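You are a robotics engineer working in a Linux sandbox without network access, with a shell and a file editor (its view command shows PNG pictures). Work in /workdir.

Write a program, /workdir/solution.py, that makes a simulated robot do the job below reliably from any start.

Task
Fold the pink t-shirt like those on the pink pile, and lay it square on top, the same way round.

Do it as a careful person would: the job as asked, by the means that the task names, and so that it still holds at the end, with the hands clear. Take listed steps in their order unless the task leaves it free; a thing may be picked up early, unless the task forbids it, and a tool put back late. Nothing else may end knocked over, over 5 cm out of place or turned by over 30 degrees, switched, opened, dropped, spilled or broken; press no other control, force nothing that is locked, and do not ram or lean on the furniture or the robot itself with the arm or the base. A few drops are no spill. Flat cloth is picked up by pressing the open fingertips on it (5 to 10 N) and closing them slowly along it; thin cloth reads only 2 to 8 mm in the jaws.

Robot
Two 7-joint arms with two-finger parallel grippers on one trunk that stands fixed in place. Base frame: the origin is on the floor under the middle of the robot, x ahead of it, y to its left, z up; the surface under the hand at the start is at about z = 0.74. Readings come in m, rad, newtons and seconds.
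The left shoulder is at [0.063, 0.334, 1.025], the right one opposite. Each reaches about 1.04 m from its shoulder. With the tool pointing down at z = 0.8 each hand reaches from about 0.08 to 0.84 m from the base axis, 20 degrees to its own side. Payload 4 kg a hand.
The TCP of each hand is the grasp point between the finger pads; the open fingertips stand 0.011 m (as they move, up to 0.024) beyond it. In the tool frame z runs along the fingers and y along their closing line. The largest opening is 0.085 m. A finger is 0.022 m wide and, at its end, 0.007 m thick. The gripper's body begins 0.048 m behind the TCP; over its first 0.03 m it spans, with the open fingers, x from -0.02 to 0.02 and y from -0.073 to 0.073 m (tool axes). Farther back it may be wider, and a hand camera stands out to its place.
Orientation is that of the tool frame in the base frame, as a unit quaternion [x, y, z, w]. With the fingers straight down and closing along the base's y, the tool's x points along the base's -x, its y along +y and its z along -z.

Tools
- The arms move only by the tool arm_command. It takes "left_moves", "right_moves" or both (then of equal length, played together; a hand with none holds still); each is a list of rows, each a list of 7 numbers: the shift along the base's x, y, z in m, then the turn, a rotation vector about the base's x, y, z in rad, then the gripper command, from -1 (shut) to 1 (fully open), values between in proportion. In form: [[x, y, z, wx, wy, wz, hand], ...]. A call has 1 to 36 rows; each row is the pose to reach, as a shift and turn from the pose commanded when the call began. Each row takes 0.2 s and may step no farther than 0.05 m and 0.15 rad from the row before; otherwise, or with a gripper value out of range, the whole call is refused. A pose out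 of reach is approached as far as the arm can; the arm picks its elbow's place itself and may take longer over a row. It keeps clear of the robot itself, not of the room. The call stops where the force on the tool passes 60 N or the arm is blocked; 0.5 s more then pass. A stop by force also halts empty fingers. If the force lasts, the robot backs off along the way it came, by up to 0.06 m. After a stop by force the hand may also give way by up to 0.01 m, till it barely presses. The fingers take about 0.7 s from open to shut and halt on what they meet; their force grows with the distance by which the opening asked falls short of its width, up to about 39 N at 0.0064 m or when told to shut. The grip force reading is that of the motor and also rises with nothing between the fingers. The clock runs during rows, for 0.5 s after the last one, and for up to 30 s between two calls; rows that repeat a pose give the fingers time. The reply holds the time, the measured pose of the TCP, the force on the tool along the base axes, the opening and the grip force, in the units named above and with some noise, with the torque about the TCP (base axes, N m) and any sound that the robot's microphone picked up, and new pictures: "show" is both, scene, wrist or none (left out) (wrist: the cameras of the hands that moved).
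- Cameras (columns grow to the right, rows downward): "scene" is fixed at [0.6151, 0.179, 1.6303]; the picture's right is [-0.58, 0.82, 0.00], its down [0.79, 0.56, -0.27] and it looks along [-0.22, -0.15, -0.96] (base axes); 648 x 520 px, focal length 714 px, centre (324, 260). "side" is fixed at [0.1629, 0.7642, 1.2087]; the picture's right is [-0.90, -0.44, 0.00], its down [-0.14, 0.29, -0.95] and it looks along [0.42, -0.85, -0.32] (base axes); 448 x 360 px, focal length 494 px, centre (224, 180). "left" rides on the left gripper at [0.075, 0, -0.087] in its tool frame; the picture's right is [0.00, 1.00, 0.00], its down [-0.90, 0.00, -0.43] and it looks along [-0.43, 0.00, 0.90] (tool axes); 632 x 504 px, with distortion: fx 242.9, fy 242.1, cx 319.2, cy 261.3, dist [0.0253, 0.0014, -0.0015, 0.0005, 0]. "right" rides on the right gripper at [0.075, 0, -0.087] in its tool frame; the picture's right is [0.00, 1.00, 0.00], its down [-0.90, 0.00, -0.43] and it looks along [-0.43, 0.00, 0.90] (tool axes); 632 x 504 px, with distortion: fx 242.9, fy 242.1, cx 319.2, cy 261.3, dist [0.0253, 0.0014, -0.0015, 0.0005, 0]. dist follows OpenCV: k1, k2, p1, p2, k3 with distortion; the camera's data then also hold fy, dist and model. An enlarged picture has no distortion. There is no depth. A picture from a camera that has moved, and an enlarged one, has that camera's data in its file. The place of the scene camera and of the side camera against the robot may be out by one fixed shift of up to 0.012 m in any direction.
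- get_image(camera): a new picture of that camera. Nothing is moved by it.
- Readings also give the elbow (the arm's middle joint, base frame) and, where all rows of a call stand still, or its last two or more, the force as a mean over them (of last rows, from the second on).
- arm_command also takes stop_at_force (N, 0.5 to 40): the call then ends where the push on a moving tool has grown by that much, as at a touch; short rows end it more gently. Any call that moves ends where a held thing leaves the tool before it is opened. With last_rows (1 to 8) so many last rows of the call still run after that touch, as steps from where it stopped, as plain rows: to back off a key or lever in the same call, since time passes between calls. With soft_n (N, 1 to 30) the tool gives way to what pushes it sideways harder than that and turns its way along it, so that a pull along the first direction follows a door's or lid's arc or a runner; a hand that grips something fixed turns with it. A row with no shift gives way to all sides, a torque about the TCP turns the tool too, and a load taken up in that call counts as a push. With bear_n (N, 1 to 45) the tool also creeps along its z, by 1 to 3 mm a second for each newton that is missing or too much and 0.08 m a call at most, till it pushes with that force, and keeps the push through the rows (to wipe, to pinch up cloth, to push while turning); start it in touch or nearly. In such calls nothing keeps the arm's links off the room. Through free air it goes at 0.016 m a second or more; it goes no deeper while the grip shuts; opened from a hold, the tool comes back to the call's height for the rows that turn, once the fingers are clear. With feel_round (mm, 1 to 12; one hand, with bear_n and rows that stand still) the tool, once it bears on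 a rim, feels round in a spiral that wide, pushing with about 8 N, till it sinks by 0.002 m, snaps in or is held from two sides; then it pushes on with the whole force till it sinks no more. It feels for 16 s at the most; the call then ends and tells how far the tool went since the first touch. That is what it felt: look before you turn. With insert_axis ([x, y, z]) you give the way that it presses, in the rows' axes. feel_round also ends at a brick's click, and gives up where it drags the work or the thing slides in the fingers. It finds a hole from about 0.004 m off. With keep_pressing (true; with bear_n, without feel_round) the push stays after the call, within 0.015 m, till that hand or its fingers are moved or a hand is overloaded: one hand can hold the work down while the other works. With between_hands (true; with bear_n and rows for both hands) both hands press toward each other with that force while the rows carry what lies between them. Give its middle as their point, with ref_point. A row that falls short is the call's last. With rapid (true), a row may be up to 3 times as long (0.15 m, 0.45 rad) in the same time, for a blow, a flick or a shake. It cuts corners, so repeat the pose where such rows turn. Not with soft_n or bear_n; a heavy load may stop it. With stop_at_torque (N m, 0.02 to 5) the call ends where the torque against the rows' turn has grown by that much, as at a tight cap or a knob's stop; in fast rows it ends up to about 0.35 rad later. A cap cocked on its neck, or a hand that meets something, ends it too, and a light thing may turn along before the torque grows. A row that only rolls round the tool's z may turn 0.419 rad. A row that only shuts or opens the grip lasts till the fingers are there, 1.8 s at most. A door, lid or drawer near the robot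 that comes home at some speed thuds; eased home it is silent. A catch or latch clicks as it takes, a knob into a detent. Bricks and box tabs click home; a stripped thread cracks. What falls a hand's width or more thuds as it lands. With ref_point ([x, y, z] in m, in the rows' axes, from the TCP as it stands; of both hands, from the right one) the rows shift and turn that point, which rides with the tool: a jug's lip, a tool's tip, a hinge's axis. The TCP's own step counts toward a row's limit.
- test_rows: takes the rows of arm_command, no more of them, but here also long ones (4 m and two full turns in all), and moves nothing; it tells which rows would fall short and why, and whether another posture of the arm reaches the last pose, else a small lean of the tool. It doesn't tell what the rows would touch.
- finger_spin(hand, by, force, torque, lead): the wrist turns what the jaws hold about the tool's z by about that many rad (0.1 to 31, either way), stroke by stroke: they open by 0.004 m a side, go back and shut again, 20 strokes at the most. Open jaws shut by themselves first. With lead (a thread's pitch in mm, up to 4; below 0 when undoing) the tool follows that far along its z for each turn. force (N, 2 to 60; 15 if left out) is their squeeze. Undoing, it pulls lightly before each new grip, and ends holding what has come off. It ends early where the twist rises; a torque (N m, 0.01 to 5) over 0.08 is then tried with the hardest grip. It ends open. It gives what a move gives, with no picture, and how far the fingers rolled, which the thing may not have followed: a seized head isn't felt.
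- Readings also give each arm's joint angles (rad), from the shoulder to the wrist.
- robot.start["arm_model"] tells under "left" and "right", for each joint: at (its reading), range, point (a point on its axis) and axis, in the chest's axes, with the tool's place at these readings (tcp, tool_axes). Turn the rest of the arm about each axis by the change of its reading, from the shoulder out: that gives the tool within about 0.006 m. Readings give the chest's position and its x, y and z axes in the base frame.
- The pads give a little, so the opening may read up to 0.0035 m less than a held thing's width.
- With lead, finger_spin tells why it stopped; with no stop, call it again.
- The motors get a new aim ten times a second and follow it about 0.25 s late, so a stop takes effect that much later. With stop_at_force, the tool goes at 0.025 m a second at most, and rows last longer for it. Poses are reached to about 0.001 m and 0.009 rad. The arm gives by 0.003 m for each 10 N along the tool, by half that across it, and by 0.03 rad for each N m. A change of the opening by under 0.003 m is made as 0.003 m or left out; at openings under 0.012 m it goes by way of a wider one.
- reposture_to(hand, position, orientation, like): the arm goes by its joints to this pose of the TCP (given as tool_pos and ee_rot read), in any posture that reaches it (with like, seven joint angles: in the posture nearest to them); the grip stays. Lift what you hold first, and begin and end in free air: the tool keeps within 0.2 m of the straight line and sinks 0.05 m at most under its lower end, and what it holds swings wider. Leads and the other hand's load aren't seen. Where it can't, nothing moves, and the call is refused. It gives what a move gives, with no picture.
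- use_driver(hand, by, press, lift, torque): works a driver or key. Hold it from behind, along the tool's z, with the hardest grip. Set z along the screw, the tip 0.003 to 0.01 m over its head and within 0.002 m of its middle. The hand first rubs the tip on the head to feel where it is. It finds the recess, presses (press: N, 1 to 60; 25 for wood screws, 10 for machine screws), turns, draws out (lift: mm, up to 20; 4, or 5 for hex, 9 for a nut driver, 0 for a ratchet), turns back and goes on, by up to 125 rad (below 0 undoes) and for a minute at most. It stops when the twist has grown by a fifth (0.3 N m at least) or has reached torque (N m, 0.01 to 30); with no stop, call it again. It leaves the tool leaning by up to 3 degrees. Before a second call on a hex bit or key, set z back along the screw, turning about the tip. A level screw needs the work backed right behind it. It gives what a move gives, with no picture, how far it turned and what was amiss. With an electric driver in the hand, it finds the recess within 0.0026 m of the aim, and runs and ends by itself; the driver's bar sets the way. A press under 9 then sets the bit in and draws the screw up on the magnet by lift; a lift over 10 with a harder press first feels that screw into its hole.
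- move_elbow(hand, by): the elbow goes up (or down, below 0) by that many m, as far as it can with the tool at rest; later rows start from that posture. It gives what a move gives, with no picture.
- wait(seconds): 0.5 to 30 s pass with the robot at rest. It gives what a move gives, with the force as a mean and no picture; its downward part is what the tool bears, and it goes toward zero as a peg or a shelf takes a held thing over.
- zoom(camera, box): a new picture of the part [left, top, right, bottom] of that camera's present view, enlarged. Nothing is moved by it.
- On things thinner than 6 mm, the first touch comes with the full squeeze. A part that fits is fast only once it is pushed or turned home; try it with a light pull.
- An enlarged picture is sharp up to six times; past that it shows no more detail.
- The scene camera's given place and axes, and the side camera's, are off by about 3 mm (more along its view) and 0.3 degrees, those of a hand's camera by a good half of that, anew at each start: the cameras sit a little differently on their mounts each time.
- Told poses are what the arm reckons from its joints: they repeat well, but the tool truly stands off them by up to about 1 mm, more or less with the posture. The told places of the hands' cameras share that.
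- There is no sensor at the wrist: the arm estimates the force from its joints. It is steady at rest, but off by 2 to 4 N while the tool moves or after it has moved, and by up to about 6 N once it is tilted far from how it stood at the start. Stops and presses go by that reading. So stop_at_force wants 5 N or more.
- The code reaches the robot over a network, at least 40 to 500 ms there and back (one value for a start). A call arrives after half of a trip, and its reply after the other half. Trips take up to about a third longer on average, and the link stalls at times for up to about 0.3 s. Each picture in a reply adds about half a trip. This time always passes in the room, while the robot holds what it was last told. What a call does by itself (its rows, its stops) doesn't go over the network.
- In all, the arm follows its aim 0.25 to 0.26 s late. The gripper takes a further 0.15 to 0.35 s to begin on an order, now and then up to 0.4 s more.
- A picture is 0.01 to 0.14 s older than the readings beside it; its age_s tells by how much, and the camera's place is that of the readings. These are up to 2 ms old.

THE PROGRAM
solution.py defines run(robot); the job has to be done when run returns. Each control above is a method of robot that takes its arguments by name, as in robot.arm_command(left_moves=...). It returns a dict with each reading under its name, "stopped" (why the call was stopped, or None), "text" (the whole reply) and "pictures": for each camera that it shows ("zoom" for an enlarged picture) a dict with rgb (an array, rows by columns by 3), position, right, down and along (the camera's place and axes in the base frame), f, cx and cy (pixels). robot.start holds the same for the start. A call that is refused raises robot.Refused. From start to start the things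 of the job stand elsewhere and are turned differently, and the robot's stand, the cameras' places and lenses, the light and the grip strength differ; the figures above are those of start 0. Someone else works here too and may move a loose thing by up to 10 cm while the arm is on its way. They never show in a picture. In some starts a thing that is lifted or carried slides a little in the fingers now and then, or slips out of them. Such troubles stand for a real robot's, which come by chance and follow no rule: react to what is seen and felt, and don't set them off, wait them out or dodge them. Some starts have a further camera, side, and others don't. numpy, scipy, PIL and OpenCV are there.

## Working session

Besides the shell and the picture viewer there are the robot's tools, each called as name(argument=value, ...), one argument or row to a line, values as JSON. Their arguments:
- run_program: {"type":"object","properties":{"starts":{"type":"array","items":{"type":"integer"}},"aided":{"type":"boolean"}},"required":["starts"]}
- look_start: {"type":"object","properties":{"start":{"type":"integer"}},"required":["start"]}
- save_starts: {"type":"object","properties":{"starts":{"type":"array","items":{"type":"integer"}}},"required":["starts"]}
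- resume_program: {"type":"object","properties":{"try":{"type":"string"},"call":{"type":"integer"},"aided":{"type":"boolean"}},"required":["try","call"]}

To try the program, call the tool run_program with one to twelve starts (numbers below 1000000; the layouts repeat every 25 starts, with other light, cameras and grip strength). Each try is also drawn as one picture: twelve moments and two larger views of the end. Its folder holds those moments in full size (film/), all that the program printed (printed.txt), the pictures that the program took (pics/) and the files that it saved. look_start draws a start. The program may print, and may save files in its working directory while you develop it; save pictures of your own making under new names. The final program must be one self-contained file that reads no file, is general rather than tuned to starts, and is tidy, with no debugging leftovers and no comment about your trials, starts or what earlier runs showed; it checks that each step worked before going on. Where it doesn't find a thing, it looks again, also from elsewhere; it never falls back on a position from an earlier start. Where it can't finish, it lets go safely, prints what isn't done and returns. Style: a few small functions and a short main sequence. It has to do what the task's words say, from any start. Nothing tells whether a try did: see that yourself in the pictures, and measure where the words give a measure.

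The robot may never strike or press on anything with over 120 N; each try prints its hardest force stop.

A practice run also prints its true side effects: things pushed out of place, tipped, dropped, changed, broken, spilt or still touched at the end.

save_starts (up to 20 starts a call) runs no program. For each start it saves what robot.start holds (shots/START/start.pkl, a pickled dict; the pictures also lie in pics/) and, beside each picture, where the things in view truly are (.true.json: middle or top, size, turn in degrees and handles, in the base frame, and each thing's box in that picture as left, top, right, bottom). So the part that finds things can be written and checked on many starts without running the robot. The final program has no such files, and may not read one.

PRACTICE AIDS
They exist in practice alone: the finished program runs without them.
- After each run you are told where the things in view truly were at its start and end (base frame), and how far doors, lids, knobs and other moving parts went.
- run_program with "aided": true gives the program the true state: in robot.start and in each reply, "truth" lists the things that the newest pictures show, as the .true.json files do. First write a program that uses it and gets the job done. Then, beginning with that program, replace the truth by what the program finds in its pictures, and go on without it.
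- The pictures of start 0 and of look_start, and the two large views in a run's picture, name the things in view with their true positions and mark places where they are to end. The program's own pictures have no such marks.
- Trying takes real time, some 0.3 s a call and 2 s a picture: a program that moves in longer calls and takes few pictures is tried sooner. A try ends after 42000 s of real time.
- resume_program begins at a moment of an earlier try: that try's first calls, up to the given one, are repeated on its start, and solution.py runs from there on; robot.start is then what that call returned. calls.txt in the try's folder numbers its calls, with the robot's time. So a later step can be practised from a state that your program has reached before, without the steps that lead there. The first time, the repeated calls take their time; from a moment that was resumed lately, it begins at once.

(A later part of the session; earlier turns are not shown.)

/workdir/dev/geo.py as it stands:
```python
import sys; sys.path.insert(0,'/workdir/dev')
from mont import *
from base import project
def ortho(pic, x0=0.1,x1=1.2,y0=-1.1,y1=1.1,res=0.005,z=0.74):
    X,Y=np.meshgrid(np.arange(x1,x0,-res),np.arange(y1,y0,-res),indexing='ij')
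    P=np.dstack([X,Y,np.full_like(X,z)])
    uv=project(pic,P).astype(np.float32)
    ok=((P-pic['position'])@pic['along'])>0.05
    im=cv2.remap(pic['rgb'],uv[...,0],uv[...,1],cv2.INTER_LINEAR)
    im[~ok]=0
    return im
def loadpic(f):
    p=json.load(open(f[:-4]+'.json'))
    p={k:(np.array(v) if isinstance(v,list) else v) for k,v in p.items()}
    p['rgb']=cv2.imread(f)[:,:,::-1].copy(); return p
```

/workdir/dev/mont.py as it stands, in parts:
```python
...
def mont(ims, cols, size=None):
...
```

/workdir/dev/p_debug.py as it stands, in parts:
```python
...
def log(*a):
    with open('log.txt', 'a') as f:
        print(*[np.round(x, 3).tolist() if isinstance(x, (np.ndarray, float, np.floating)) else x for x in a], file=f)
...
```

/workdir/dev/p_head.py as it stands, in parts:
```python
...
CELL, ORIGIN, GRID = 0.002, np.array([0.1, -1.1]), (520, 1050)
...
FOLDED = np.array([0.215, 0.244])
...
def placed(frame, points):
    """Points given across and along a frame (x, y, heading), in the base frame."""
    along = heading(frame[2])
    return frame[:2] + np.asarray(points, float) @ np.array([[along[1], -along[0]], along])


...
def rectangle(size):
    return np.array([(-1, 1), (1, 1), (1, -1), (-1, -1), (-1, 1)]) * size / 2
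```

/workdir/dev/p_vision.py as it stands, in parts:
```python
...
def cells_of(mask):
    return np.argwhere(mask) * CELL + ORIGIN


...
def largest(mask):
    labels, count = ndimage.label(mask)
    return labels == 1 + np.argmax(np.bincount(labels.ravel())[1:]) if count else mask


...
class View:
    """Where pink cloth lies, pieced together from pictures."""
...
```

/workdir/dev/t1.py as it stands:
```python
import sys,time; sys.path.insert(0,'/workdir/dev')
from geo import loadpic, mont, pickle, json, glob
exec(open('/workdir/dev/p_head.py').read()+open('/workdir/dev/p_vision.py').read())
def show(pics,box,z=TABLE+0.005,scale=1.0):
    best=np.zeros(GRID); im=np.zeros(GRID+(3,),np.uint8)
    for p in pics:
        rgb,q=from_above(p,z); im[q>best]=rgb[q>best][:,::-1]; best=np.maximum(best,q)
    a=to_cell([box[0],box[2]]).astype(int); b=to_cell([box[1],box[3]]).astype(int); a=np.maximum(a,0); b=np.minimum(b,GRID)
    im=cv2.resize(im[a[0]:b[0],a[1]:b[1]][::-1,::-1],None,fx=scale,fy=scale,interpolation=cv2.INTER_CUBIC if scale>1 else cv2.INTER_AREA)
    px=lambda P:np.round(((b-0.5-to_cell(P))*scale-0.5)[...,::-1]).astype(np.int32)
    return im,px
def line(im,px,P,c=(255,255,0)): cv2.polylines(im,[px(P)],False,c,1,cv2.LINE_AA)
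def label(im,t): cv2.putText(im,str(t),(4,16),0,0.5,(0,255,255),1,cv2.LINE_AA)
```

run_program(
  starts=[0,1,2,4,5,8,10,15,19,21,3,24],
  aided=true,
)

```text
start 0: the program ran to its end; ended at 145 s after 76 calls; force stops 0; side effects: none; picture: runs/006_start0/film.png
truly, at the start (base frame, m): pink t-shirt middle [0.614, 0.156, 0.766], its own corners (two of the hem, then the upper outer ends) [[0.564, 0.162, 0.742], [0.624, 0.145, 0.767], [0.502, 0.214, 0.742], [0.61, 0.068, 0.741]], the middle of its top edge [0.661, 0.273, 0.743], 20% lying open; folded pink t-shirt middle [0.54, -0.286, 0.771], turned -95.0 degrees
truly, at the end (base frame, m): pink t-shirt middle [0.57, -0.304, 0.796], its own corners (two of the hem, then the upper outer ends) [[0.704, -0.289, 0.742], [0.675, -0.379, 0.742], [0.609, -0.363, 0.782], [0.628, -0.259, 0.782]], the middle of its top edge [0.628, -0.32, 0.819], 27% lying open; folded pink t-shirt middle [0.54, -0.286, 0.771], turned -95.0 degrees; folded pink t-shirt middle [0.549, -0.287, 0.75], turned -98.0 degrees

start 1: the program ran to its end; ended at 78 s after 38 calls; force stops 0; side effects: none; picture: runs/006_start1/film.png
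truly, at the start (base frame, m): pink t-shirt middle [0.459, -0.018, 0.766], its own corners (two of the hem, then the upper outer ends) [[0.419, 0.011, 0.742], [0.463, -0.033, 0.767], [0.389, 0.087, 0.742], [0.413, -0.093, 0.741]], the middle of its top edge [0.556, 0.062, 0.743], 20% lying open; folded pink t-shirt middle [0.43, -0.408, 0.771], turned -69.0 degrees; folded pink t-shirt middle [0.439, -0.397, 0.75], turned -72.0 degrees
truly, at the end (base frame, m): pink t-shirt middle [0.516, 0.011, 0.751], its own corners (two of the hem, then the upper outer ends) [[0.699, -0.114, 0.742], [0.423, -0.153, 0.742], [0.334, 0.203, 0.748], [0.692, -0.106, 0.745]], the middle of its top edge [0.601, 0.153, 0.742], 56% lying open
not done: not flat

start 2: the program ran to its end; ended at 53 s after 28 calls; force stops 0; side effects: none; picture: runs/006_start2/film.png
truly, at the start (base frame, m): pink t-shirt middle [0.589, 0.007, 0.766], its own corners (two of the hem, then the upper outer ends) [[0.542, 0.022, 0.742], [0.597, -0.005, 0.767], [0.489, 0.083, 0.742], [0.571, -0.079, 0.741]], the middle of its top edge [0.655, 0.115, 0.743], 20% lying open; folded pink t-shirt middle [0.613, -0.384, 0.771], turned -69.0 degrees; folded pink t-shirt middle [0.621, -0.372, 0.75], turned -72.0 degrees
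truly, at the end (base frame, m): pink t-shirt middle [0.485, 0.034, 0.746], its own corners (two of the hem, then the upper outer ends) [[0.72, 0.204, 0.75], [0.709, -0.142, 0.749], [0.36, -0.219, 0.741], [0.356, 0.293, 0.744]], the middle of its top edge [0.427, 0.039, 0.742], 77% lying open
not done: an edge of the t-shirt is not where it belongs

start 4: the program ran to its end; ended at 80 s after 38 calls; force stops 0; side effects: none; picture: runs/006_start4/film.png
truly, at the start (base frame, m): pink t-shirt middle [0.528, -0.504, 0.766], its own corners (two of the hem, then the upper outer ends) [[0.483, -0.483, 0.742], [0.535, -0.517, 0.767], [0.438, -0.416, 0.742], [0.499, -0.587, 0.741]], the middle of its top edge [0.607, -0.406, 0.743], 20% lying open; folded pink t-shirt middle [0.616, -0.763, 0.771], turned -80.0 degrees; folded pink t-shirt middle [0.628, -0.751, 0.75], turned -83.0 degrees
truly, at the end (base frame, m): pink t-shirt middle [0.656, -0.069, 0.751], its own corners (two of the hem, then the upper outer ends) [[0.779, -0.229, 0.742], [0.579, -0.171, 0.742], [0.624, 0.159, 0.72], [0.792, -0.229, 0.758]], the middle of its top edge [0.732, 0.048, 0.742], 45% lying open
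not done: not flat

start 5: the program ran to its end; ended at 140 s after 76 calls; force stops 0; side effects: none; picture: runs/006_start5/film.png
truly, at the start (base frame, m): pink t-shirt middle [0.615, -0.017, 0.766], its own corners (two of the hem, then the upper outer ends) [[0.572, 0.008, 0.742], [0.62, -0.031, 0.767], [0.535, 0.081, 0.742], [0.577, -0.096, 0.741]], the middle of its top edge [0.704, 0.072, 0.743], 20% lying open; folded pink t-shirt middle [0.653, -0.251, 0.771], turned -102.0 degrees; folded pink t-shirt middle [0.663, -0.254, 0.75], turned -105.0 degrees
truly, at the end (base frame, m): pink t-shirt middle [0.661, -0.259, 0.8], its own corners (two of the hem, then the upper outer ends) [[0.65, -0.384, 0.744], [0.533, -0.341, 0.786], [0.634, -0.25, 0.782], [0.72, -0.378, 0.76]], the middle of its top edge [0.633, -0.278, 0.799], 26% lying open; folded pink t-shirt middle [0.654, -0.252, 0.771], turned -102.0 degrees; folded pink t-shirt middle [0.663, -0.255, 0.75], turned -105.0 degrees

start 8: the program ran to its end; ended at 138 s after 59 calls; force stops 0; side effects: club tee is still touched; picture: runs/006_start8/film.png
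truly, at the start (base frame, m): pink t-shirt middle [0.595, 0.001, 0.766], its own corners (two of the hem, then the upper outer ends) [[0.561, 0.037, 0.742], [0.596, -0.014, 0.767], [0.546, 0.116, 0.742], [0.537, -0.065, 0.741]], the middle of its top edge [0.706, 0.061, 0.743], 20% lying open; folded pink t-shirt middle [0.635, -0.353, 0.771], turned -97.0 degrees; folded pink t-shirt middle [0.644, -0.357, 0.75], turned -100.0 degrees
truly, at the end (base frame, m): pink t-shirt middle [0.595, 0.05, 0.748], its own corners (two of the hem, then the upper outer ends) [[0.757, 0.097, 0.752], [0.807, -0.112, 0.752], [0.501, 0.073, 0.766], [0.575, 0.206, 0.748]], the middle of its top edge [0.388, 0.084, 0.748], 59% lying open; folded pink t-shirt middle [0.644, -0.357, 0.75], turned -100.0 degrees; folded pink t-shirt middle [0.635, -0.353, 0.771], turned -97.0 degrees
not done: the fingers closed on nothing

start 10: the program ran to its end; ended at 54 s after 28 calls; force stops 0; side effects: none; picture: runs/006_start10/film.png
truly, at the start (base frame, m): pink t-shirt middle [0.473, 0.129, 0.766], its own corners (two of the hem, then the upper outer ends) [[0.432, 0.158, 0.742], [0.477, 0.114, 0.767], [0.402, 0.233, 0.742], [0.428, 0.053, 0.741]], the middle of its top edge [0.569, 0.21, 0.743], 20% lying open; folded pink t-shirt middle [0.449, -0.21, 0.771], turned -76.0 degrees; folded pink t-shirt middle [0.459, -0.197, 0.75], turned -78.0 degrees
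truly, at the end (base frame, m): pink t-shirt middle [0.478, 0.196, 0.747], its own corners (two of the hem, then the upper outer ends) [[0.718, 0.368, 0.742], [0.682, 0.051, 0.742], [0.347, -0.055, 0.746], [0.351, 0.456, 0.741]], the middle of its top edge [0.379, 0.207, 0.743], 79% lying open
not done: an edge of the t-shirt is not where it belongs

start 15: the program ran to its end; ended at 110 s after 56 calls; force stops 0; side effects: none; picture: runs/006_start15/film.png
truly, at the start (base frame, m): pink t-shirt middle [0.526, 0.03, 0.766], its own corners (two of the hem, then the upper outer ends) [[0.489, 0.062, 0.742], [0.529, 0.015, 0.767], [0.465, 0.14, 0.742], [0.475, -0.042, 0.741]], the middle of its top edge [0.63, 0.101, 0.743], 20% lying open; folded pink t-shirt middle [0.57, -0.341, 0.771], turned -120.0 degrees; folded pink t-shirt middle [0.58, -0.338, 0.75], turned -122.0 degrees
truly, at the end (base frame, m): pink t-shirt middle [0.612, 0.133, 0.751], its own corners (two of the hem, then the upper outer ends) [[0.655, -0.098, 0.761], [0.539, -0.087, 0.766], [0.633, 0.274, 0.771], [0.639, 0.289, 0.752]], the middle of its top edge [0.595, 0.154, 0.746], 45% lying open
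not done: an edge of the t-shirt is not where it belongs

start 19: the program ran to its end; ended at 50 s after 28 calls; force stops 0; side effects: none; picture: runs/006_start19/film.png
truly, at the start (base frame, m): pink t-shirt middle [0.519, 0.141, 0.766], its own corners (two of the hem, then the upper outer ends) [[0.484, 0.176, 0.742], [0.52, 0.126, 0.767], [0.466, 0.255, 0.742], [0.462, 0.073, 0.741]], the middle of its top edge [0.628, 0.204, 0.743], 20% lying open; folded pink t-shirt middle [0.521, -0.155, 0.771], turned -81.0 degrees; folded pink t-shirt middle [0.533, -0.143, 0.75], turned -84.0 degrees
truly, at the end (base frame, m): pink t-shirt middle [0.404, 0.253, 0.752], its own corners (two of the hem, then the upper outer ends) [[0.332, 0.526, 0.742], [0.527, 0.303, 0.742], [0.357, -0.033, 0.755], [0.39, 0.446, 0.764]], the middle of its top edge [0.42, 0.197, 0.742], 32% lying open
not done: an edge of the t-shirt is not where it belongs

start 21: the program ran to its end; ended at 70 s after 38 calls; force stops 0; side effects: none; picture: runs/006_start21/film.png
truly, at the start (base frame, m): pink t-shirt middle [0.435, -0.467, 0.766], its own corners (two of the hem, then the upper outer ends) [[0.39, -0.447, 0.742], [0.442, -0.481, 0.767], [0.345, -0.379, 0.742], [0.406, -0.55, 0.741]], the middle of its top edge [0.514, -0.369, 0.743], 20% lying open; folded pink t-shirt middle [0.4, -0.796, 0.771], turned -81.0 degrees; folded pink t-shirt middle [0.412, -0.784, 0.75], turned -84.0 degrees
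truly, at the end (base frame, m): pink t-shirt middle [0.472, -0.291, 0.759], its own corners (two of the hem, then the upper outer ends) [[0.324, -0.212, 0.744], [0.591, -0.243, 0.776], [0.627, -0.331, 0.741], [0.281, -0.294, 0.78]], the middle of its top edge [0.377, -0.303, 0.745], 27% lying open
not done: not flat

start 3: the program ran to its end; ended at 67 s after 38 calls; force stops 0; side effects: none; picture: runs/006_start3/film.png
truly, at the start (base frame, m): pink t-shirt middle [0.362, -0.131, 0.766], its own corners (two of the hem, then the upper outer ends) [[0.314, -0.12, 0.742], [0.372, -0.143, 0.767], [0.256, -0.063, 0.742], [0.351, -0.218, 0.741]], the middle of its top edge [0.419, -0.019, 0.743], 20% lying open; folded pink t-shirt middle [0.437, -0.472, 0.771], turned -91.0 degrees; folded pink t-shirt middle [0.446, -0.469, 0.75], turned -94.0 degrees
truly, at the end (base frame, m): pink t-shirt middle [0.49, -0.188, 0.757], its own corners (two of the hem, then the upper outer ends) [[0.3, -0.138, 0.747], [0.587, -0.119, 0.746], [0.675, -0.234, 0.741], [0.297, -0.199, 0.741]], the middle of its top edge [0.417, -0.262, 0.742], 31% lying open
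not done: not flat

start 24: the program ran to its end; ended at 55 s after 28 calls; force stops 0; side effects: none; picture: runs/006_start24/film.png
truly, at the start (base frame, m): pink t-shirt middle [0.613, 0.024, 0.766], its own corners (two of the hem, then the upper outer ends) [[0.579, 0.06, 0.742], [0.614, 0.009, 0.767], [0.564, 0.139, 0.742], [0.555, -0.042, 0.741]], the middle of its top edge [0.724, 0.084, 0.743], 20% lying open; folded pink t-shirt middle [0.556, -0.338, 0.771], turned -90.0 degrees; folded pink t-shirt middle [0.565, -0.335, 0.75], turned -93.0 degrees
truly, at the end (base frame, m): pink t-shirt middle [0.538, 0.067, 0.746], its own corners (two of the hem, then the upper outer ends) [[0.768, 0.252, 0.742], [0.774, -0.092, 0.744], [0.409, -0.175, 0.757], [0.404, 0.32, 0.741]], the middle of its top edge [0.482, 0.069, 0.742], 76% lying open
not done: an edge of the t-shirt is not where it belongs
```

```bash
cd /workdir && ls runs/006_start0 runs/006_start0/pics | head -70 | tr '\n' ' '; for s in 0 1 2 3 4 5 8 10 15 19 21 24; do echo "== $s"; grep -vE '^(#|   truth|variant|fold costs)' runs/006_start$s/log.txt | cut -c1-150; grep -E 'STOP|NOTE' runs/006_start$s/log.txt | sed -E 's/^(#[0-9]+ t=[0-9.]+).*(STOP|NOTE)/\1 \2/' | cut -c1-120; done | head -190
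```

```text
runs/006_start0: calls.txt film film.png log.txt pics printed.txt solution.py  runs/006_start0/pics: 000_left.json 000_left.png 000_right.json 000_right.png 000_scene.json 000_scene.png 000_side.json 000_side.png 002_left.json 002_left.png 003_right.json 003_right.png 005_left.json 005_left.png 006_right.json 006_right.png 009_left.json 009_left.png 010_right.json 010_right.png 020_left.json 020_left.png 034_left.json 034_left.png 035_right.json 035_right.png 047_left.json 047_left.png 048_right.json 048_right.png 059_left.json 059_left.png 060_right.json 060_right.png 070_left.json 070_left.png 071_right.json 071_right.png 081_left.json 081_left.png 082_right.json 082_right.png 095_left.json 095_left.png 096_right.json 096_right.png == 0
pile [0.546, -0.295, -0.043, 0.775] table [0.33, -0.548] [1.076, 0.746]
middle [0.58, 0.1] tip [0.499, 0.2] 2.974
far end [0.732, 0.182] [-0.533, -0.846]
gap 0.514
collar [0.731, 0.03, -0.134] 0.006
front up False swapped False
plan 0.559 [0.621, -0.154, -1.396]
flat [0.457, 0.316, 2.066] 0.009 False
side -1 [[-0.179, -0.142], [-0.176, -0.167], [-0.125, -0.447], [-0.16, -0.425]]
side 1 [[0.263, -0.133], [0.249, -0.158], [0.125, -0.441], [0.137, -0.419]]
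packet [0.623, -0.001, 5.165] [0.29, 0.245] 0.011
#21 t=43.3 STOP stopped in row 5 (right hand): the force on the tool changed by as much as was asked; the commanded pose
== 1
pile [0.433, -0.406, 0.321, 0.775] table [0.232, -0.648] [1.03, 0.654]
middle [0.54, 0.04] tip [0.382, 0.078] 2.478
far end [0.648, 0.134] [-0.353, -0.936]
gap 0.484
collar [0.515, 0.185, 0.638] 0.006
front up False swapped False
plan 0.203 [0.52, -0.197, -1.571]
flat [0.607, 0.164, 0.78] 0.015 False
#21 t=41.0 STOP stopped in row 5 (left hand): the force on the tool changed by as much as was asked; the commanded pose 
== 2
pile [0.606, -0.366, 1.883, 0.775] table [0.332, -0.696] [1.08, 0.6]
middle [0.58, 0.04] tip [0.485, 0.072] 2.783
far end [0.714, 0.126] [-0.613, -0.79]
gap 0.496
collar [0.652, -0.152, -1.361] 0.007
#21 t=41.1 STOP stopped in row 5 (left hand): the force on the tool changed by as much as was asked; the commanded pose 
== 3
pile [0.444, -0.479, 0.043, 0.775] table [0.178, -0.796] [0.98, 0.5]
middle [0.54, 0.04] tip [0.257, -0.077] 2.964
far end [0.65, 0.152] [-0.179, -0.984]
gap 0.491
collar [0.527, 0.193, 0.602] 0.005
front up False swapped False
plan 0.192 [0.48, 0.178, 1.571]
flat [0.584, -0.28, -1.346] 0.016 False
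#21 t=35.9 STOP stopped in row 5 (right hand): the force on the tool changed by as much as was asked; the commanded pose
#32 t=60.2 NOTE left hand out of reach, approached as far as the arm can: row 14 (row 14: the arm would meet the other a
#33 t=62.1 NOTE left hand out of reach, approached as far as the arm can: row 7 (row 7: the arm would meet the other arm
== 4
pile [0.613, -0.745, -1.47, 0.775] table [0.332, -1.1] [1.076, 0.152]
middle [0.6, -0.1] tip [0.464, -0.648] -1.741
far end [0.63, -0.042] [-0.431, -0.903]
gap 0.446
collar [0.57, -0.135, 0.015] 0.006
front up False swapped False
plan 0.611 [0.843, -0.059, 0.349]
flat [0.552, -0.139, -2.861] 0.016 False
#21 t=43.9 STOP stopped in row 6 (left hand): the force on the tool changed by as much as was asked; the commanded pose 
== 5
pile [0.662, -0.227, -1.815, 0.78] table [0.334, -0.64] [1.078, 0.648]
middle [0.6, 0.2] tip [0.543, -0.14] -1.753
far end [0.664, 0.202] [-0.608, -0.794]
gap 0.416
collar [0.561, 0.231, 0.397] 0.003
front up False swapped False
plan 1.074 [0.843, 0.139, -0.349]
flat [0.829, 0.13, -0.314] 0.01 False
side 1 [[0.161, -0.249], [0.163, -0.274], [0.125, -0.484], [0.17, -0.462]]
side -1 [[-0.184, -0.179], [-0.152, -0.204], [-0.125, -0.43], [-0.127, -0.408]]
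packet [0.477, 0.262, 2.763] [0.318, 0.243] 0.011
#21 t=37.7 STOP stopped in row 6 (left hand): the force on the tool changed by as much as was asked; the commanded pose 
== 8
pile [0.643, -0.351, -0.165, 0.775] table [0.378, -0.696] [1.08, 0.594]
middle [0.64, 0.04] tip [0.534, 0.106] 2.229
far end [0.762, 0.126] [-0.529, -0.849]
gap 0.491
collar [0.78, 0.069, 0.109] 0.006
front up False swapped False
plan 0.812 [0.878, 0.04, 0.0]
flat [0.369, 0.084, 2.969] 0.009 False
side -1 [[-0.263, -0.12], [-0.255, -0.145], [-0.125, -0.479], [-0.15, -0.457]]
side 1 [[0.202, -0.193], [0.176, -0.218], [0.125, -0.44], [0.174, -0.418]]
#21 t=48.1 STOP stopped in row 5 (left hand): the force on the tool changed by as much as was asked; the commanded pose 
== 10
pile [0.458, -0.21, 0.223, 0.775] table [0.232, -0.596] [1.03, 0.7]
middle [0.54, 0.2] tip [0.396, 0.226] 2.305
far end [0.656, 0.284] [-0.58, -0.814]
gap 0.496
collar [0.597, 0.01, -1.408] 0.006
#21 t=43.4 STOP stopped in row 6 (right hand): the force on the tool changed by as much as was asked; the commanded pose
== 15
pile [0.579, -0.343, -0.532, 0.778] table [0.334, -0.646] [1.08, 0.644]
middle [0.6, 0.08] tip [0.459, 0.132] 2.243
far end [0.69, 0.198] [-0.301, -0.954]
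gap 0.57
collar [0.61, -0.124, -0.604] 0.004
front up True swapped False
plan 0.975 [0.6, 0.378, 1.571]
flat [0.62, 0.378, 1.571] 0.011 False
side -1 [[-0.268, -0.11], [-0.258, -0.135], [-0.125, -0.473], [-0.163, -0.451]]
side 1 [[0.216, -0.107], [0.212, -0.132], [0.125, -0.47], [0.175, -0.448]]
#21 t=45.8 STOP stopped in row 8 (right hand): the force on the tool changed by as much as was asked; the commanded pose
== 19
pile [0.521, -0.134, -1.464, 0.775] table [0.286, -0.544] [1.076, 0.752]
middle [0.54, 0.28] tip [0.461, 0.249] 2.206
far end [0.69, 0.36] [-0.604, -0.797]
gap 0.57
collar [0.52, 0.356, 0.546] 0.005
#21 t=39.9 STOP stopped in row 8 (right hand): the force on the tool changed by as much as was asked; the commanded pose
== 21
pile [0.4, -0.778, 1.652, 0.775] table [0.182, -1.098] [0.976, 0.202]
middle [0.54, -0.06] tip [0.341, -0.394] 2.708
far end [0.66, 0.036] [-0.363, -0.932]
gap 0.49
collar [0.534, 0.081, 0.555] 0.005
front up False swapped False
plan 0.168 [0.48, 0.178, 1.571]
flat [0.343, -0.35, -2.008] 0.016 False
#21 t=37.9 STOP stopped in row 5 (left hand): the force on the tool changed by as much as was asked; the commanded pose 
#32 t=61.1 NOTE left hand out of reach, approached as far as the arm can: row 13 (row 13: the arm would meet the other a
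#33 t=63.6 NOTE left hand out of reach, approached as far as the arm can: row 3 (row 3: the arm would meet the other arm
== 24
pile [0.559, -0.321, 1.526, 0.78] table [0.382, -0.702] [1.08, 0.598]
middle [0.64, 0.08] tip [0.554, 0.135] 2.294
far end [0.742, 0.174] [-0.325, -0.946]
gap 0.498
collar [0.387, 0.245, 3.007] 0.006
#21 t=41.6 STOP stopped in row 6 (left hand): the force on the tool changed by as much as was asked; the commanded pose 
```

```bash
cd /workdir && cat > dev/v.py <<'EOF'
"""python3 dev/v.py RUN K[,K..] [starts] : ortho montage of the K-th group of pictures of each try"""
from t1 import *
import re,os
def groups(d):
    G=[]; last=None
    for f in sorted(glob.glob(d+'/pics/*_left.png')+glob.glob(d+'/pics/*_right.png')):
        n=int(os.path.basename(f)[:3])
        if n==0: continue
        if last is not None and n==last+1: G[-1].append(f)
        else: G.append([f])
        last=n
    return G
def dirs(run,starts=None):
    D={int(d.split('start')[1].split('_')[0]):d for d in glob.glob(f'/workdir/runs/{run}_start*')}
    return [(s,D[s]) for s in (starts or sorted(D))]
def centre(pics,z):
    v=View(pics,z); m=v.cloth
    return cells_of(largest(m)).mean(axis=0) if m.any() else np.array([.55,0])
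if __name__=='__main__':
    run=sys.argv[1]; ks=[int(k) for k in sys.argv[2].split(',')]; starts=[int(s) for s in sys.argv[3].split(',')] if len(sys.argv)>3 and sys.argv[3] else None
    half=float(sys.argv[4]) if len(sys.argv)>4 else 0.36; cols=int(sys.argv[5]) if len(sys.argv)>5 else 4
    ims=[]
    for s,d in dirs(run,starts):
        G=groups(d)
        for k in ks:
            if k>=len(G): continue
            pics=[loadpic(f) for f in G[k]]; c=centre(pics,.745)
            im,px=show(pics,(c[0]-half,c[0]+half,c[1]-half,c[1]+half),scale=(1440/cols)/(2*half/CELL)); label(im,f'{s}/{k} #{os.path.basename(G[k][0])[:3]}'); ims.append(im)
    cv2.imwrite('/workdir/tmp/a.png',mont(ims,cols))
EOF
python3 dev/v.py 006 4
```

```text
(no output)
```

View /workdir/tmp/a.png

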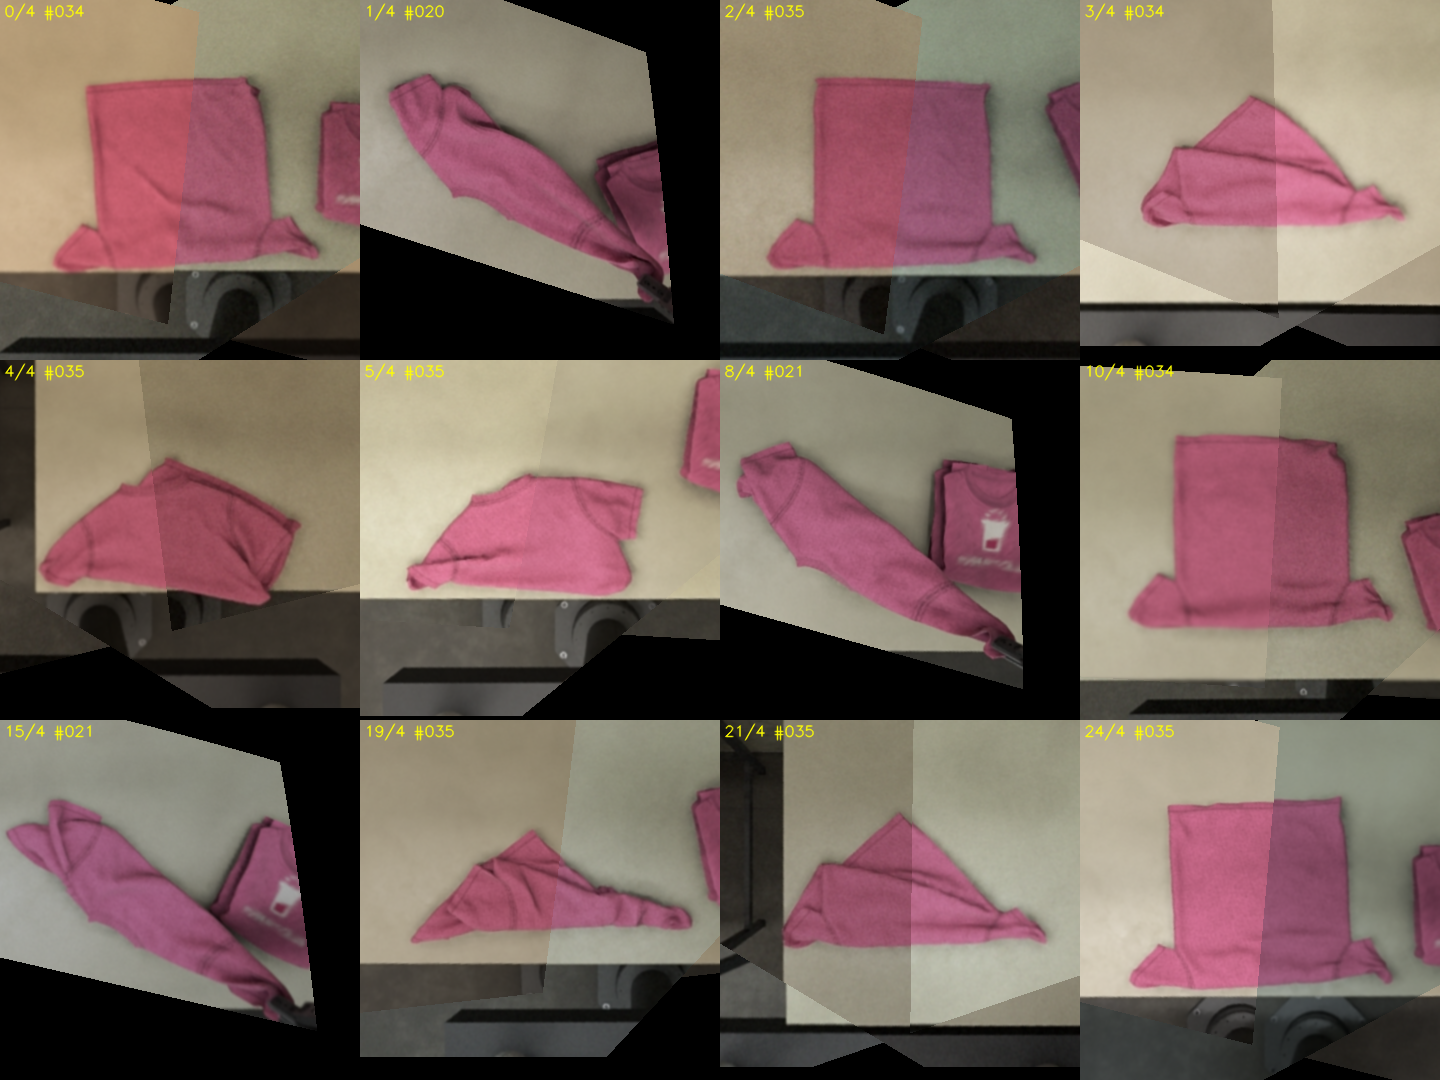

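```bash
cd /workdir && python3 - <<'EOF'
import sys; sys.path.insert(0,'dev')
from v import *
ims=[]
for s,d in dirs('006',[15,5,0,8]):
    G=[g for g in groups(d) if int(os.path.basename(g[0])[:3])>30]
    row=[]
    for g in G[:6]:
        pics=[loadpic(f) for f in g]; c=centre(pics,.745); half=.33
        im,px=show(pics,(c[0]-half,c[0]+half,c[1]-half,c[1]+half),scale=270/(2*half/CELL)); label(im,f'{s} #{os.path.basename(g[0])[:3]}'); row.append(im)
    ims+=row+[np.zeros((5,5,3),np.uint8)]*(6-len(row))
cv2.imwrite('tmp/a.png',mont(ims,6))
EOF
```

```text
(no output)
```

View /workdir/tmp/a.png

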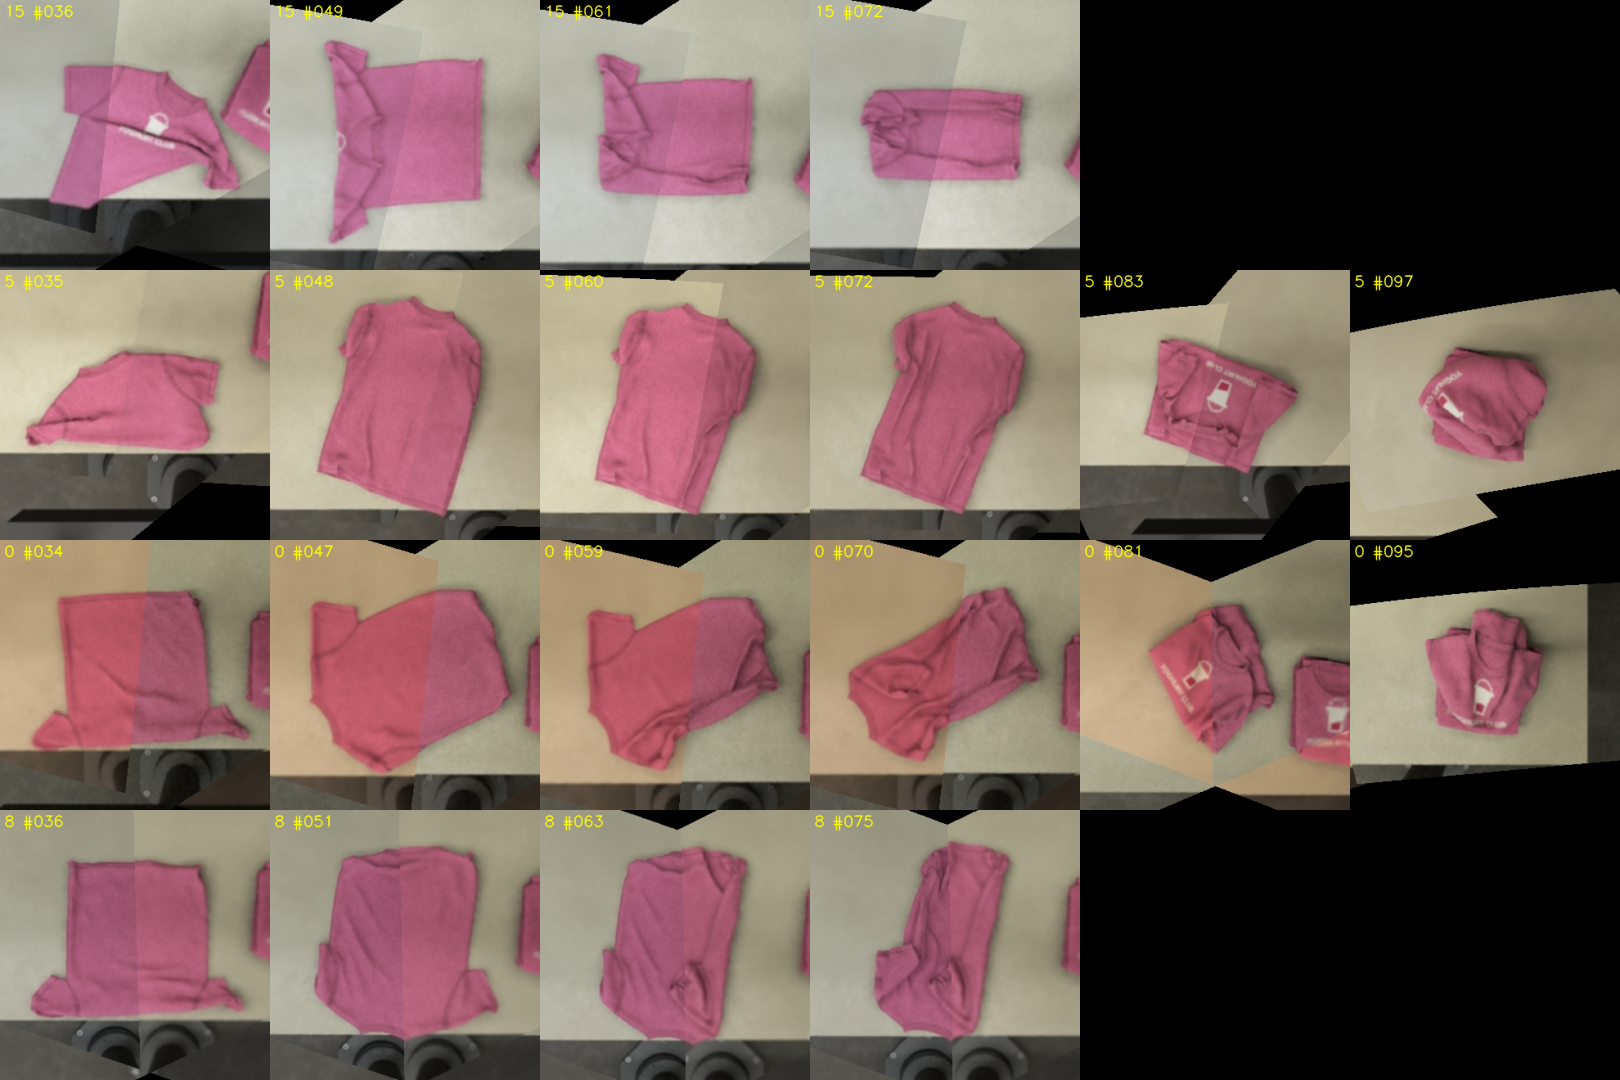

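```bash
cd /workdir && cat dev/e3.py | head -30 && python3 - <<'EOF'
import sys; sys.path.insert(0,'dev')
from v import *
ims=[]
for s,d in dirs('006'):
    g=[g for g in groups(d) if 18<int(os.path.basename(g[0])[:3])<24][0]
    pics=[loadpic(f) for f in g]
    t=[l for l in open(d+'/log.txt') if l.startswith('far end')][0]; c=np.array(json.loads(t[8:t.index(']')+1])); half=.14; c0=c.copy(); c=c-(.07,.07)
    im,px=show(pics,(c[0]-half,c[0]+half,c[1]-half,c[1]+half),scale=230/(2*half/CELL)); label(im,f'{s}'); cv2.circle(im,px(c0),3,(255,0,0),-1); ims.append(im)
for s,d in dirs('005')[:6]:
    G=groups(d); 
    pics=[loadpic(f) for f in G[0]]; c=centre(pics,.745); half=.3
    im,px=show(pics,(c[0]-half,c[0]+half,c[1]-half,c[1]+half),scale=230/(2*half/CELL)); label(im,f'005 {s} '+os.path.basename(G[0][0])); ims.append(im)
cv2.imwrite('tmp/a.png',mont(ims,6))
EOF
```

```text
IDS = {0.4891: 0, 0.5042: 1, 0.4931: 2, 0.5338: 3, 0.3743: 4, 0.4823: 5, 0.4836: 6, 0.4319: 7, 0.4306: 8, 0.4651: 9, 0.4804: 10, 0.4671: 11, 0.4195: 12, 0.4987: 13, 0.4521: 14, 0.4237: 15, 0.484: 16, 0.4729: 17, 0.376: 18, 0.4659: 19, 0.4941: 20, 0.5335: 21, 0.4379: 22, 0.5295: 23, 0.4133: 24, 0.4922: 25, 0.5061: 26}
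def pair(mid, z, gap, yaws=(0, 0), least=0.0):
    return {h: pose_at(h, [mid[0], mid[1] + SIDE[h] * gap / 2, z], y, least=least) for h, y in zip(HANDS, yaws)}
def carry(a, tag, pairs, **kw):
    return a.move(tag, **{h: [p[h] for p in pairs] for h in HANDS}, **kw)

def run(robot):
    a = Arms(robot)
    v = [0, 1, 2, 6, 8, 15, 16, 22, 24, 9, 25, 26].index(IDS[robot.start['left_tool_pos'][0]])
    across, away, feel = v % 2, v // 2 % 2, v < 4
    print('variant across, away, feel', across, away, feel)
    t = a.truth
    c = np.array(t['centre'][:2]); tgt = np.array(t['own_corners'][2][:2])
    d = unit(c - tgt)
    a.move('home', step=0.1, rapid=True, left=pose_at('left', [0.45, 0.3, 1.05], opening=0.085), right=view_pose('right', [0.55, -0.3]))
    pinch(a, left=pinch_pose('left', tgt + d * 0.015, angle(d) + np.pi / 2))
    a.move('lift', left=[shifted(a.pose['left'], (0, 0, 0.1)), pose_at('left', [0.6, -0.05, 1.3])], step=0.08, rapid=True)
    a.move('lay', left=pose_at('left', [0.55, 0.55, 0.88]), right=view_pose('right', [0.58, 0.15], 0.4))
    zoom_on(a, 'right', (0.4, -0.05), (0.8, 0.45)); a.tell('strip')
    tip = np.array(a.truth['own_corners'][0][:2]); d = unit(a.pose['left'][:2] - tip)
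    pinch(a, right=pinch_pose('right', tip + d * 0.02, angle(d) + across * np.pi / 2))
    yc, gap = 0.13, 0.46
    yaws = (-0.3, 0.3)
    a.move('up', right=shifted(a.pose['right'], (0, 0, 0.08)))
    carry(a, 'diag', [pair((0.6, yc + 0.05), 1.08, gap, yaws), pair((0.78, yc), 1.08, gap, yaws)], step=0.06, rapid=True)
    carry(a, 'diaglay', [pair((0.44, yc), 0.80, gap, yaws), pair((0.40, yc), 0.785, gap, yaws)])
    a.move('open', left=[shifted(a.pose['left'], opening=0.05)] , hold=1)
    a.move('view', left=[shifted(a.pose['left'], (0, 0, 0.1)), view_pose('left', [0.53, yc], 0.45)], step=0.1, rapid=True)
    zoom_on(a, 'left', (0.35, yc - 0.25), (0.75, yc + 0.3)); a.tell('diag')
    tip = np.array(a.truth['own_corners'][1][:2]); h0 = a.pose['right'][:2]
```

View /workdir/tmp/a.png

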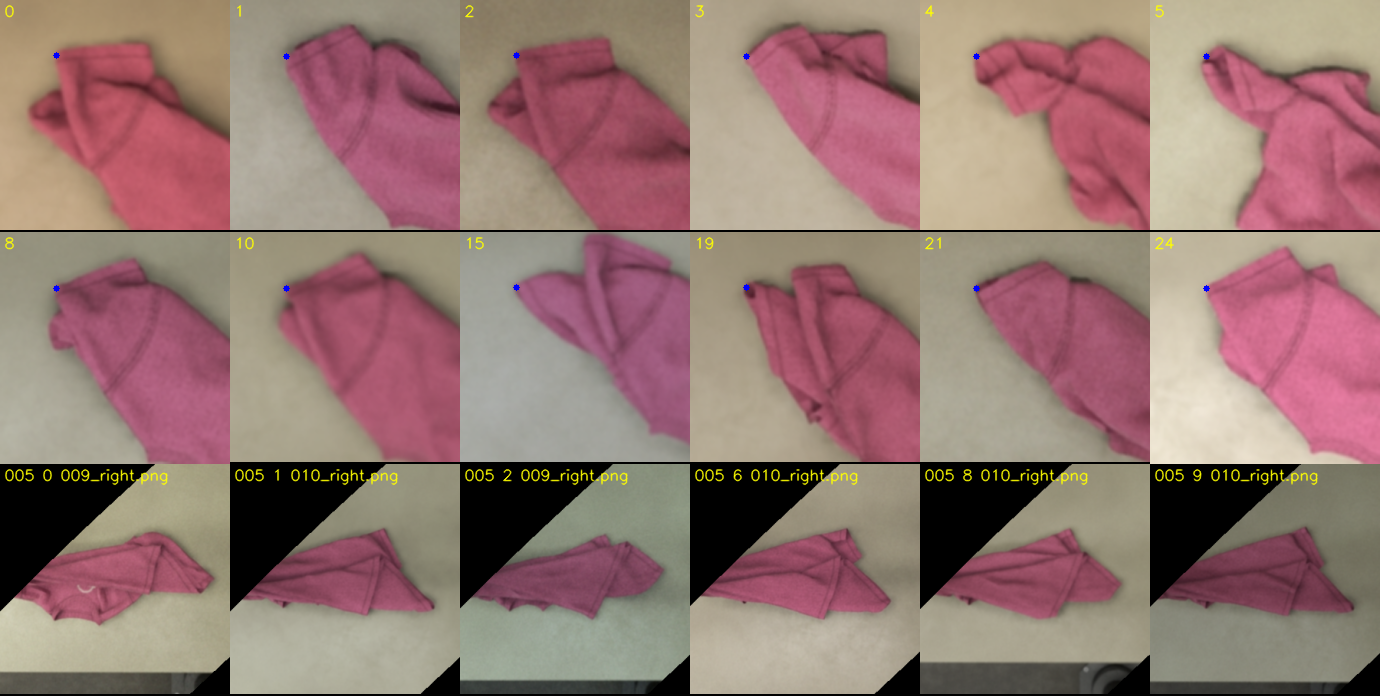

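```bash
cd /workdir && for s in 15 0; do grep -E '^#(1[2-9]|2[0-6]) |truth' runs/006_start$s/log.txt | sed -n '/^#19 /,/^#25 /p' | sed -E 's/ e\[[^]]*\]//g; s/real=[0-9]+ //' | cut -c1-250; done; python3 - <<'EOF'
import sys; sys.path.insert(0,'dev')
from v import *
ims=[]
for s,d in dirs('006'):
    g=groups(d)[2]
    pics=[loadpic(f) for f in g[1:2]]
    t=[l for l in open(d+'/log.txt') if l.startswith('pile')][0]; f=np.array(json.loads(t[5:t.index(']')+1])); half=.2; c=f[:2]
    im,px=show(pics,(c[0]-half,c[0]+half,c[1]-half,c[1]+half),z=f[3],scale=260/(2*half/CELL)); label(im,f'{s}'); line(im,px,placed(f,rectangle(FOLDED))); line(im,px,placed(f,[(0,0),(0,.15)])); ims.append(im)
cv2.imwrite('tmp/a.png',mont(ims,6))
EOF
```

```text
#19 t=39.3 rows=3 bear_n | l:[0.6859, 0.1772, 0.767] F[0.5, 0.2, 7.0] w0.0031 q7 -0.068 
#20 t=41.8 rows=5 rapid | l:[0.6959, 0.3082, 1.059] F[0.5, -0.9, -0.9] w0.0031 q7 -0.36 | r:[0.6958, -0.1493, 1.0644] F[-0.1, 0.8, -0.1] w0.004 q7 2.265 
#21 t=45.8 rows=8 stop_at_force | l:[0.6957, 0.3787, 1.0579] F[0.8, -6.4, -0.7] w0.0037 q7 -0.241 | r:[0.6943, -0.2186, 1.0652] F[-0.6, 3.8, -0.9] w0.0037 q7 2.356 STOP stopped in row 8 (right hand): the force on the tool changed by as much as was as
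#22 t=47.6 rows=4 rapid | l:[0.7468, 0.3665, 1.1232] F[0.1, -2.8, 0.4] w0.0031 q7 -0.267 | r:[0.7481, -0.2133, 1.1217] F[0.0, 3.5, -0.1] w0.0031 q7 2.377 
#23 t=51.1 rows=14 | l:[0.3739, 0.3674, 0.7776] F[0.5, -2.3, 0.4] w0.0031 q7 -0.326 | r:[0.3749, -0.2077, 0.7766] F[0.9, 1.9, 1.1] w0.0031 q7 1.573 
#24 t=53.2 rows=1 | l:[0.3739, 0.3691, 0.7773] F[0.2, 1.0, 0.3] w0.0353 q7 -0.323 | r:[0.3752, -0.2069, 0.7754] F[0.9, -0.5, 0.9] w0.0353 q7 1.573 
#25 t=54.2 rows=2 | l:[0.3737, 0.369, 0.8576] F[0.0, 0.4, -0.6] w0.0353 q7 -0.265 | r:[0.3756, -0.2066, 0.8564] F[0.2, -0.6, 0.4] w0.0353 q7 1.782 
#19 t=37.9 rows=3 bear_n | l:[0.7227, 0.1632, 0.7661] F[0.9, -1.0, 7.1] w0.0039 q7 0.553 
#20 t=40.7 rows=5 rapid | l:[0.6784, 0.3333, 1.0592] F[0.8, -1.8, -0.1] w0.0037 q7 0.007 | r:[0.678, -0.1327, 1.0646] F[0.1, 1.1, 0.2] w0.0037 q7 0.323 
#21 t=43.3 rows=8 stop_at_force | l:[0.6792, 0.3706, 1.0591] F[1.6, -4.4, 0.8] w0.0044 q7 0.073 | r:[0.6775, -0.1698, 1.0638] F[-1.8, 5.4, -0.5] w0.0039 q7 0.398 STOP stopped in row 5 (right hand): the force on the tool changed by as much as was aske
#22 t=44.9 rows=4 rapid | l:[0.7424, 0.3589, 1.1231] F[1.9, -5.0, 0.8] w0.0039 q7 0.03 | r:[0.7438, -0.1659, 1.1228] F[1.8, 3.5, -0.6] w0.0037 q7 0.445 
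#23 t=48.3 rows=14 | l:[0.3684, 0.3596, 0.7766] F[0.3, -2.9, 1.5] w0.0039 q7 0.691 | r:[0.3704, -0.1598, 0.7777] F[0.5, 3.9, 0.7] w0.0037 q7 0.239 
#24 t=49.7 rows=1 | l:[0.3691, 0.3597, 0.777] F[1.5, -2.2, 0.7] w0.0347 q7 0.689 | r:[0.3704, -0.1597, 0.7779] F[0.3, 2.0, 0.6] w0.0347 q7 0.239 
#25 t=50.8 rows=2 | l:[0.3688, 0.36, 0.8566] F[1.2, -0.5, -1.1] w0.0347 q7 0.415 | r:[0.3704, -0.1595, 0.8576] F[0.5, 1.4, 1.1] w0.0347 q7 0.182 
```

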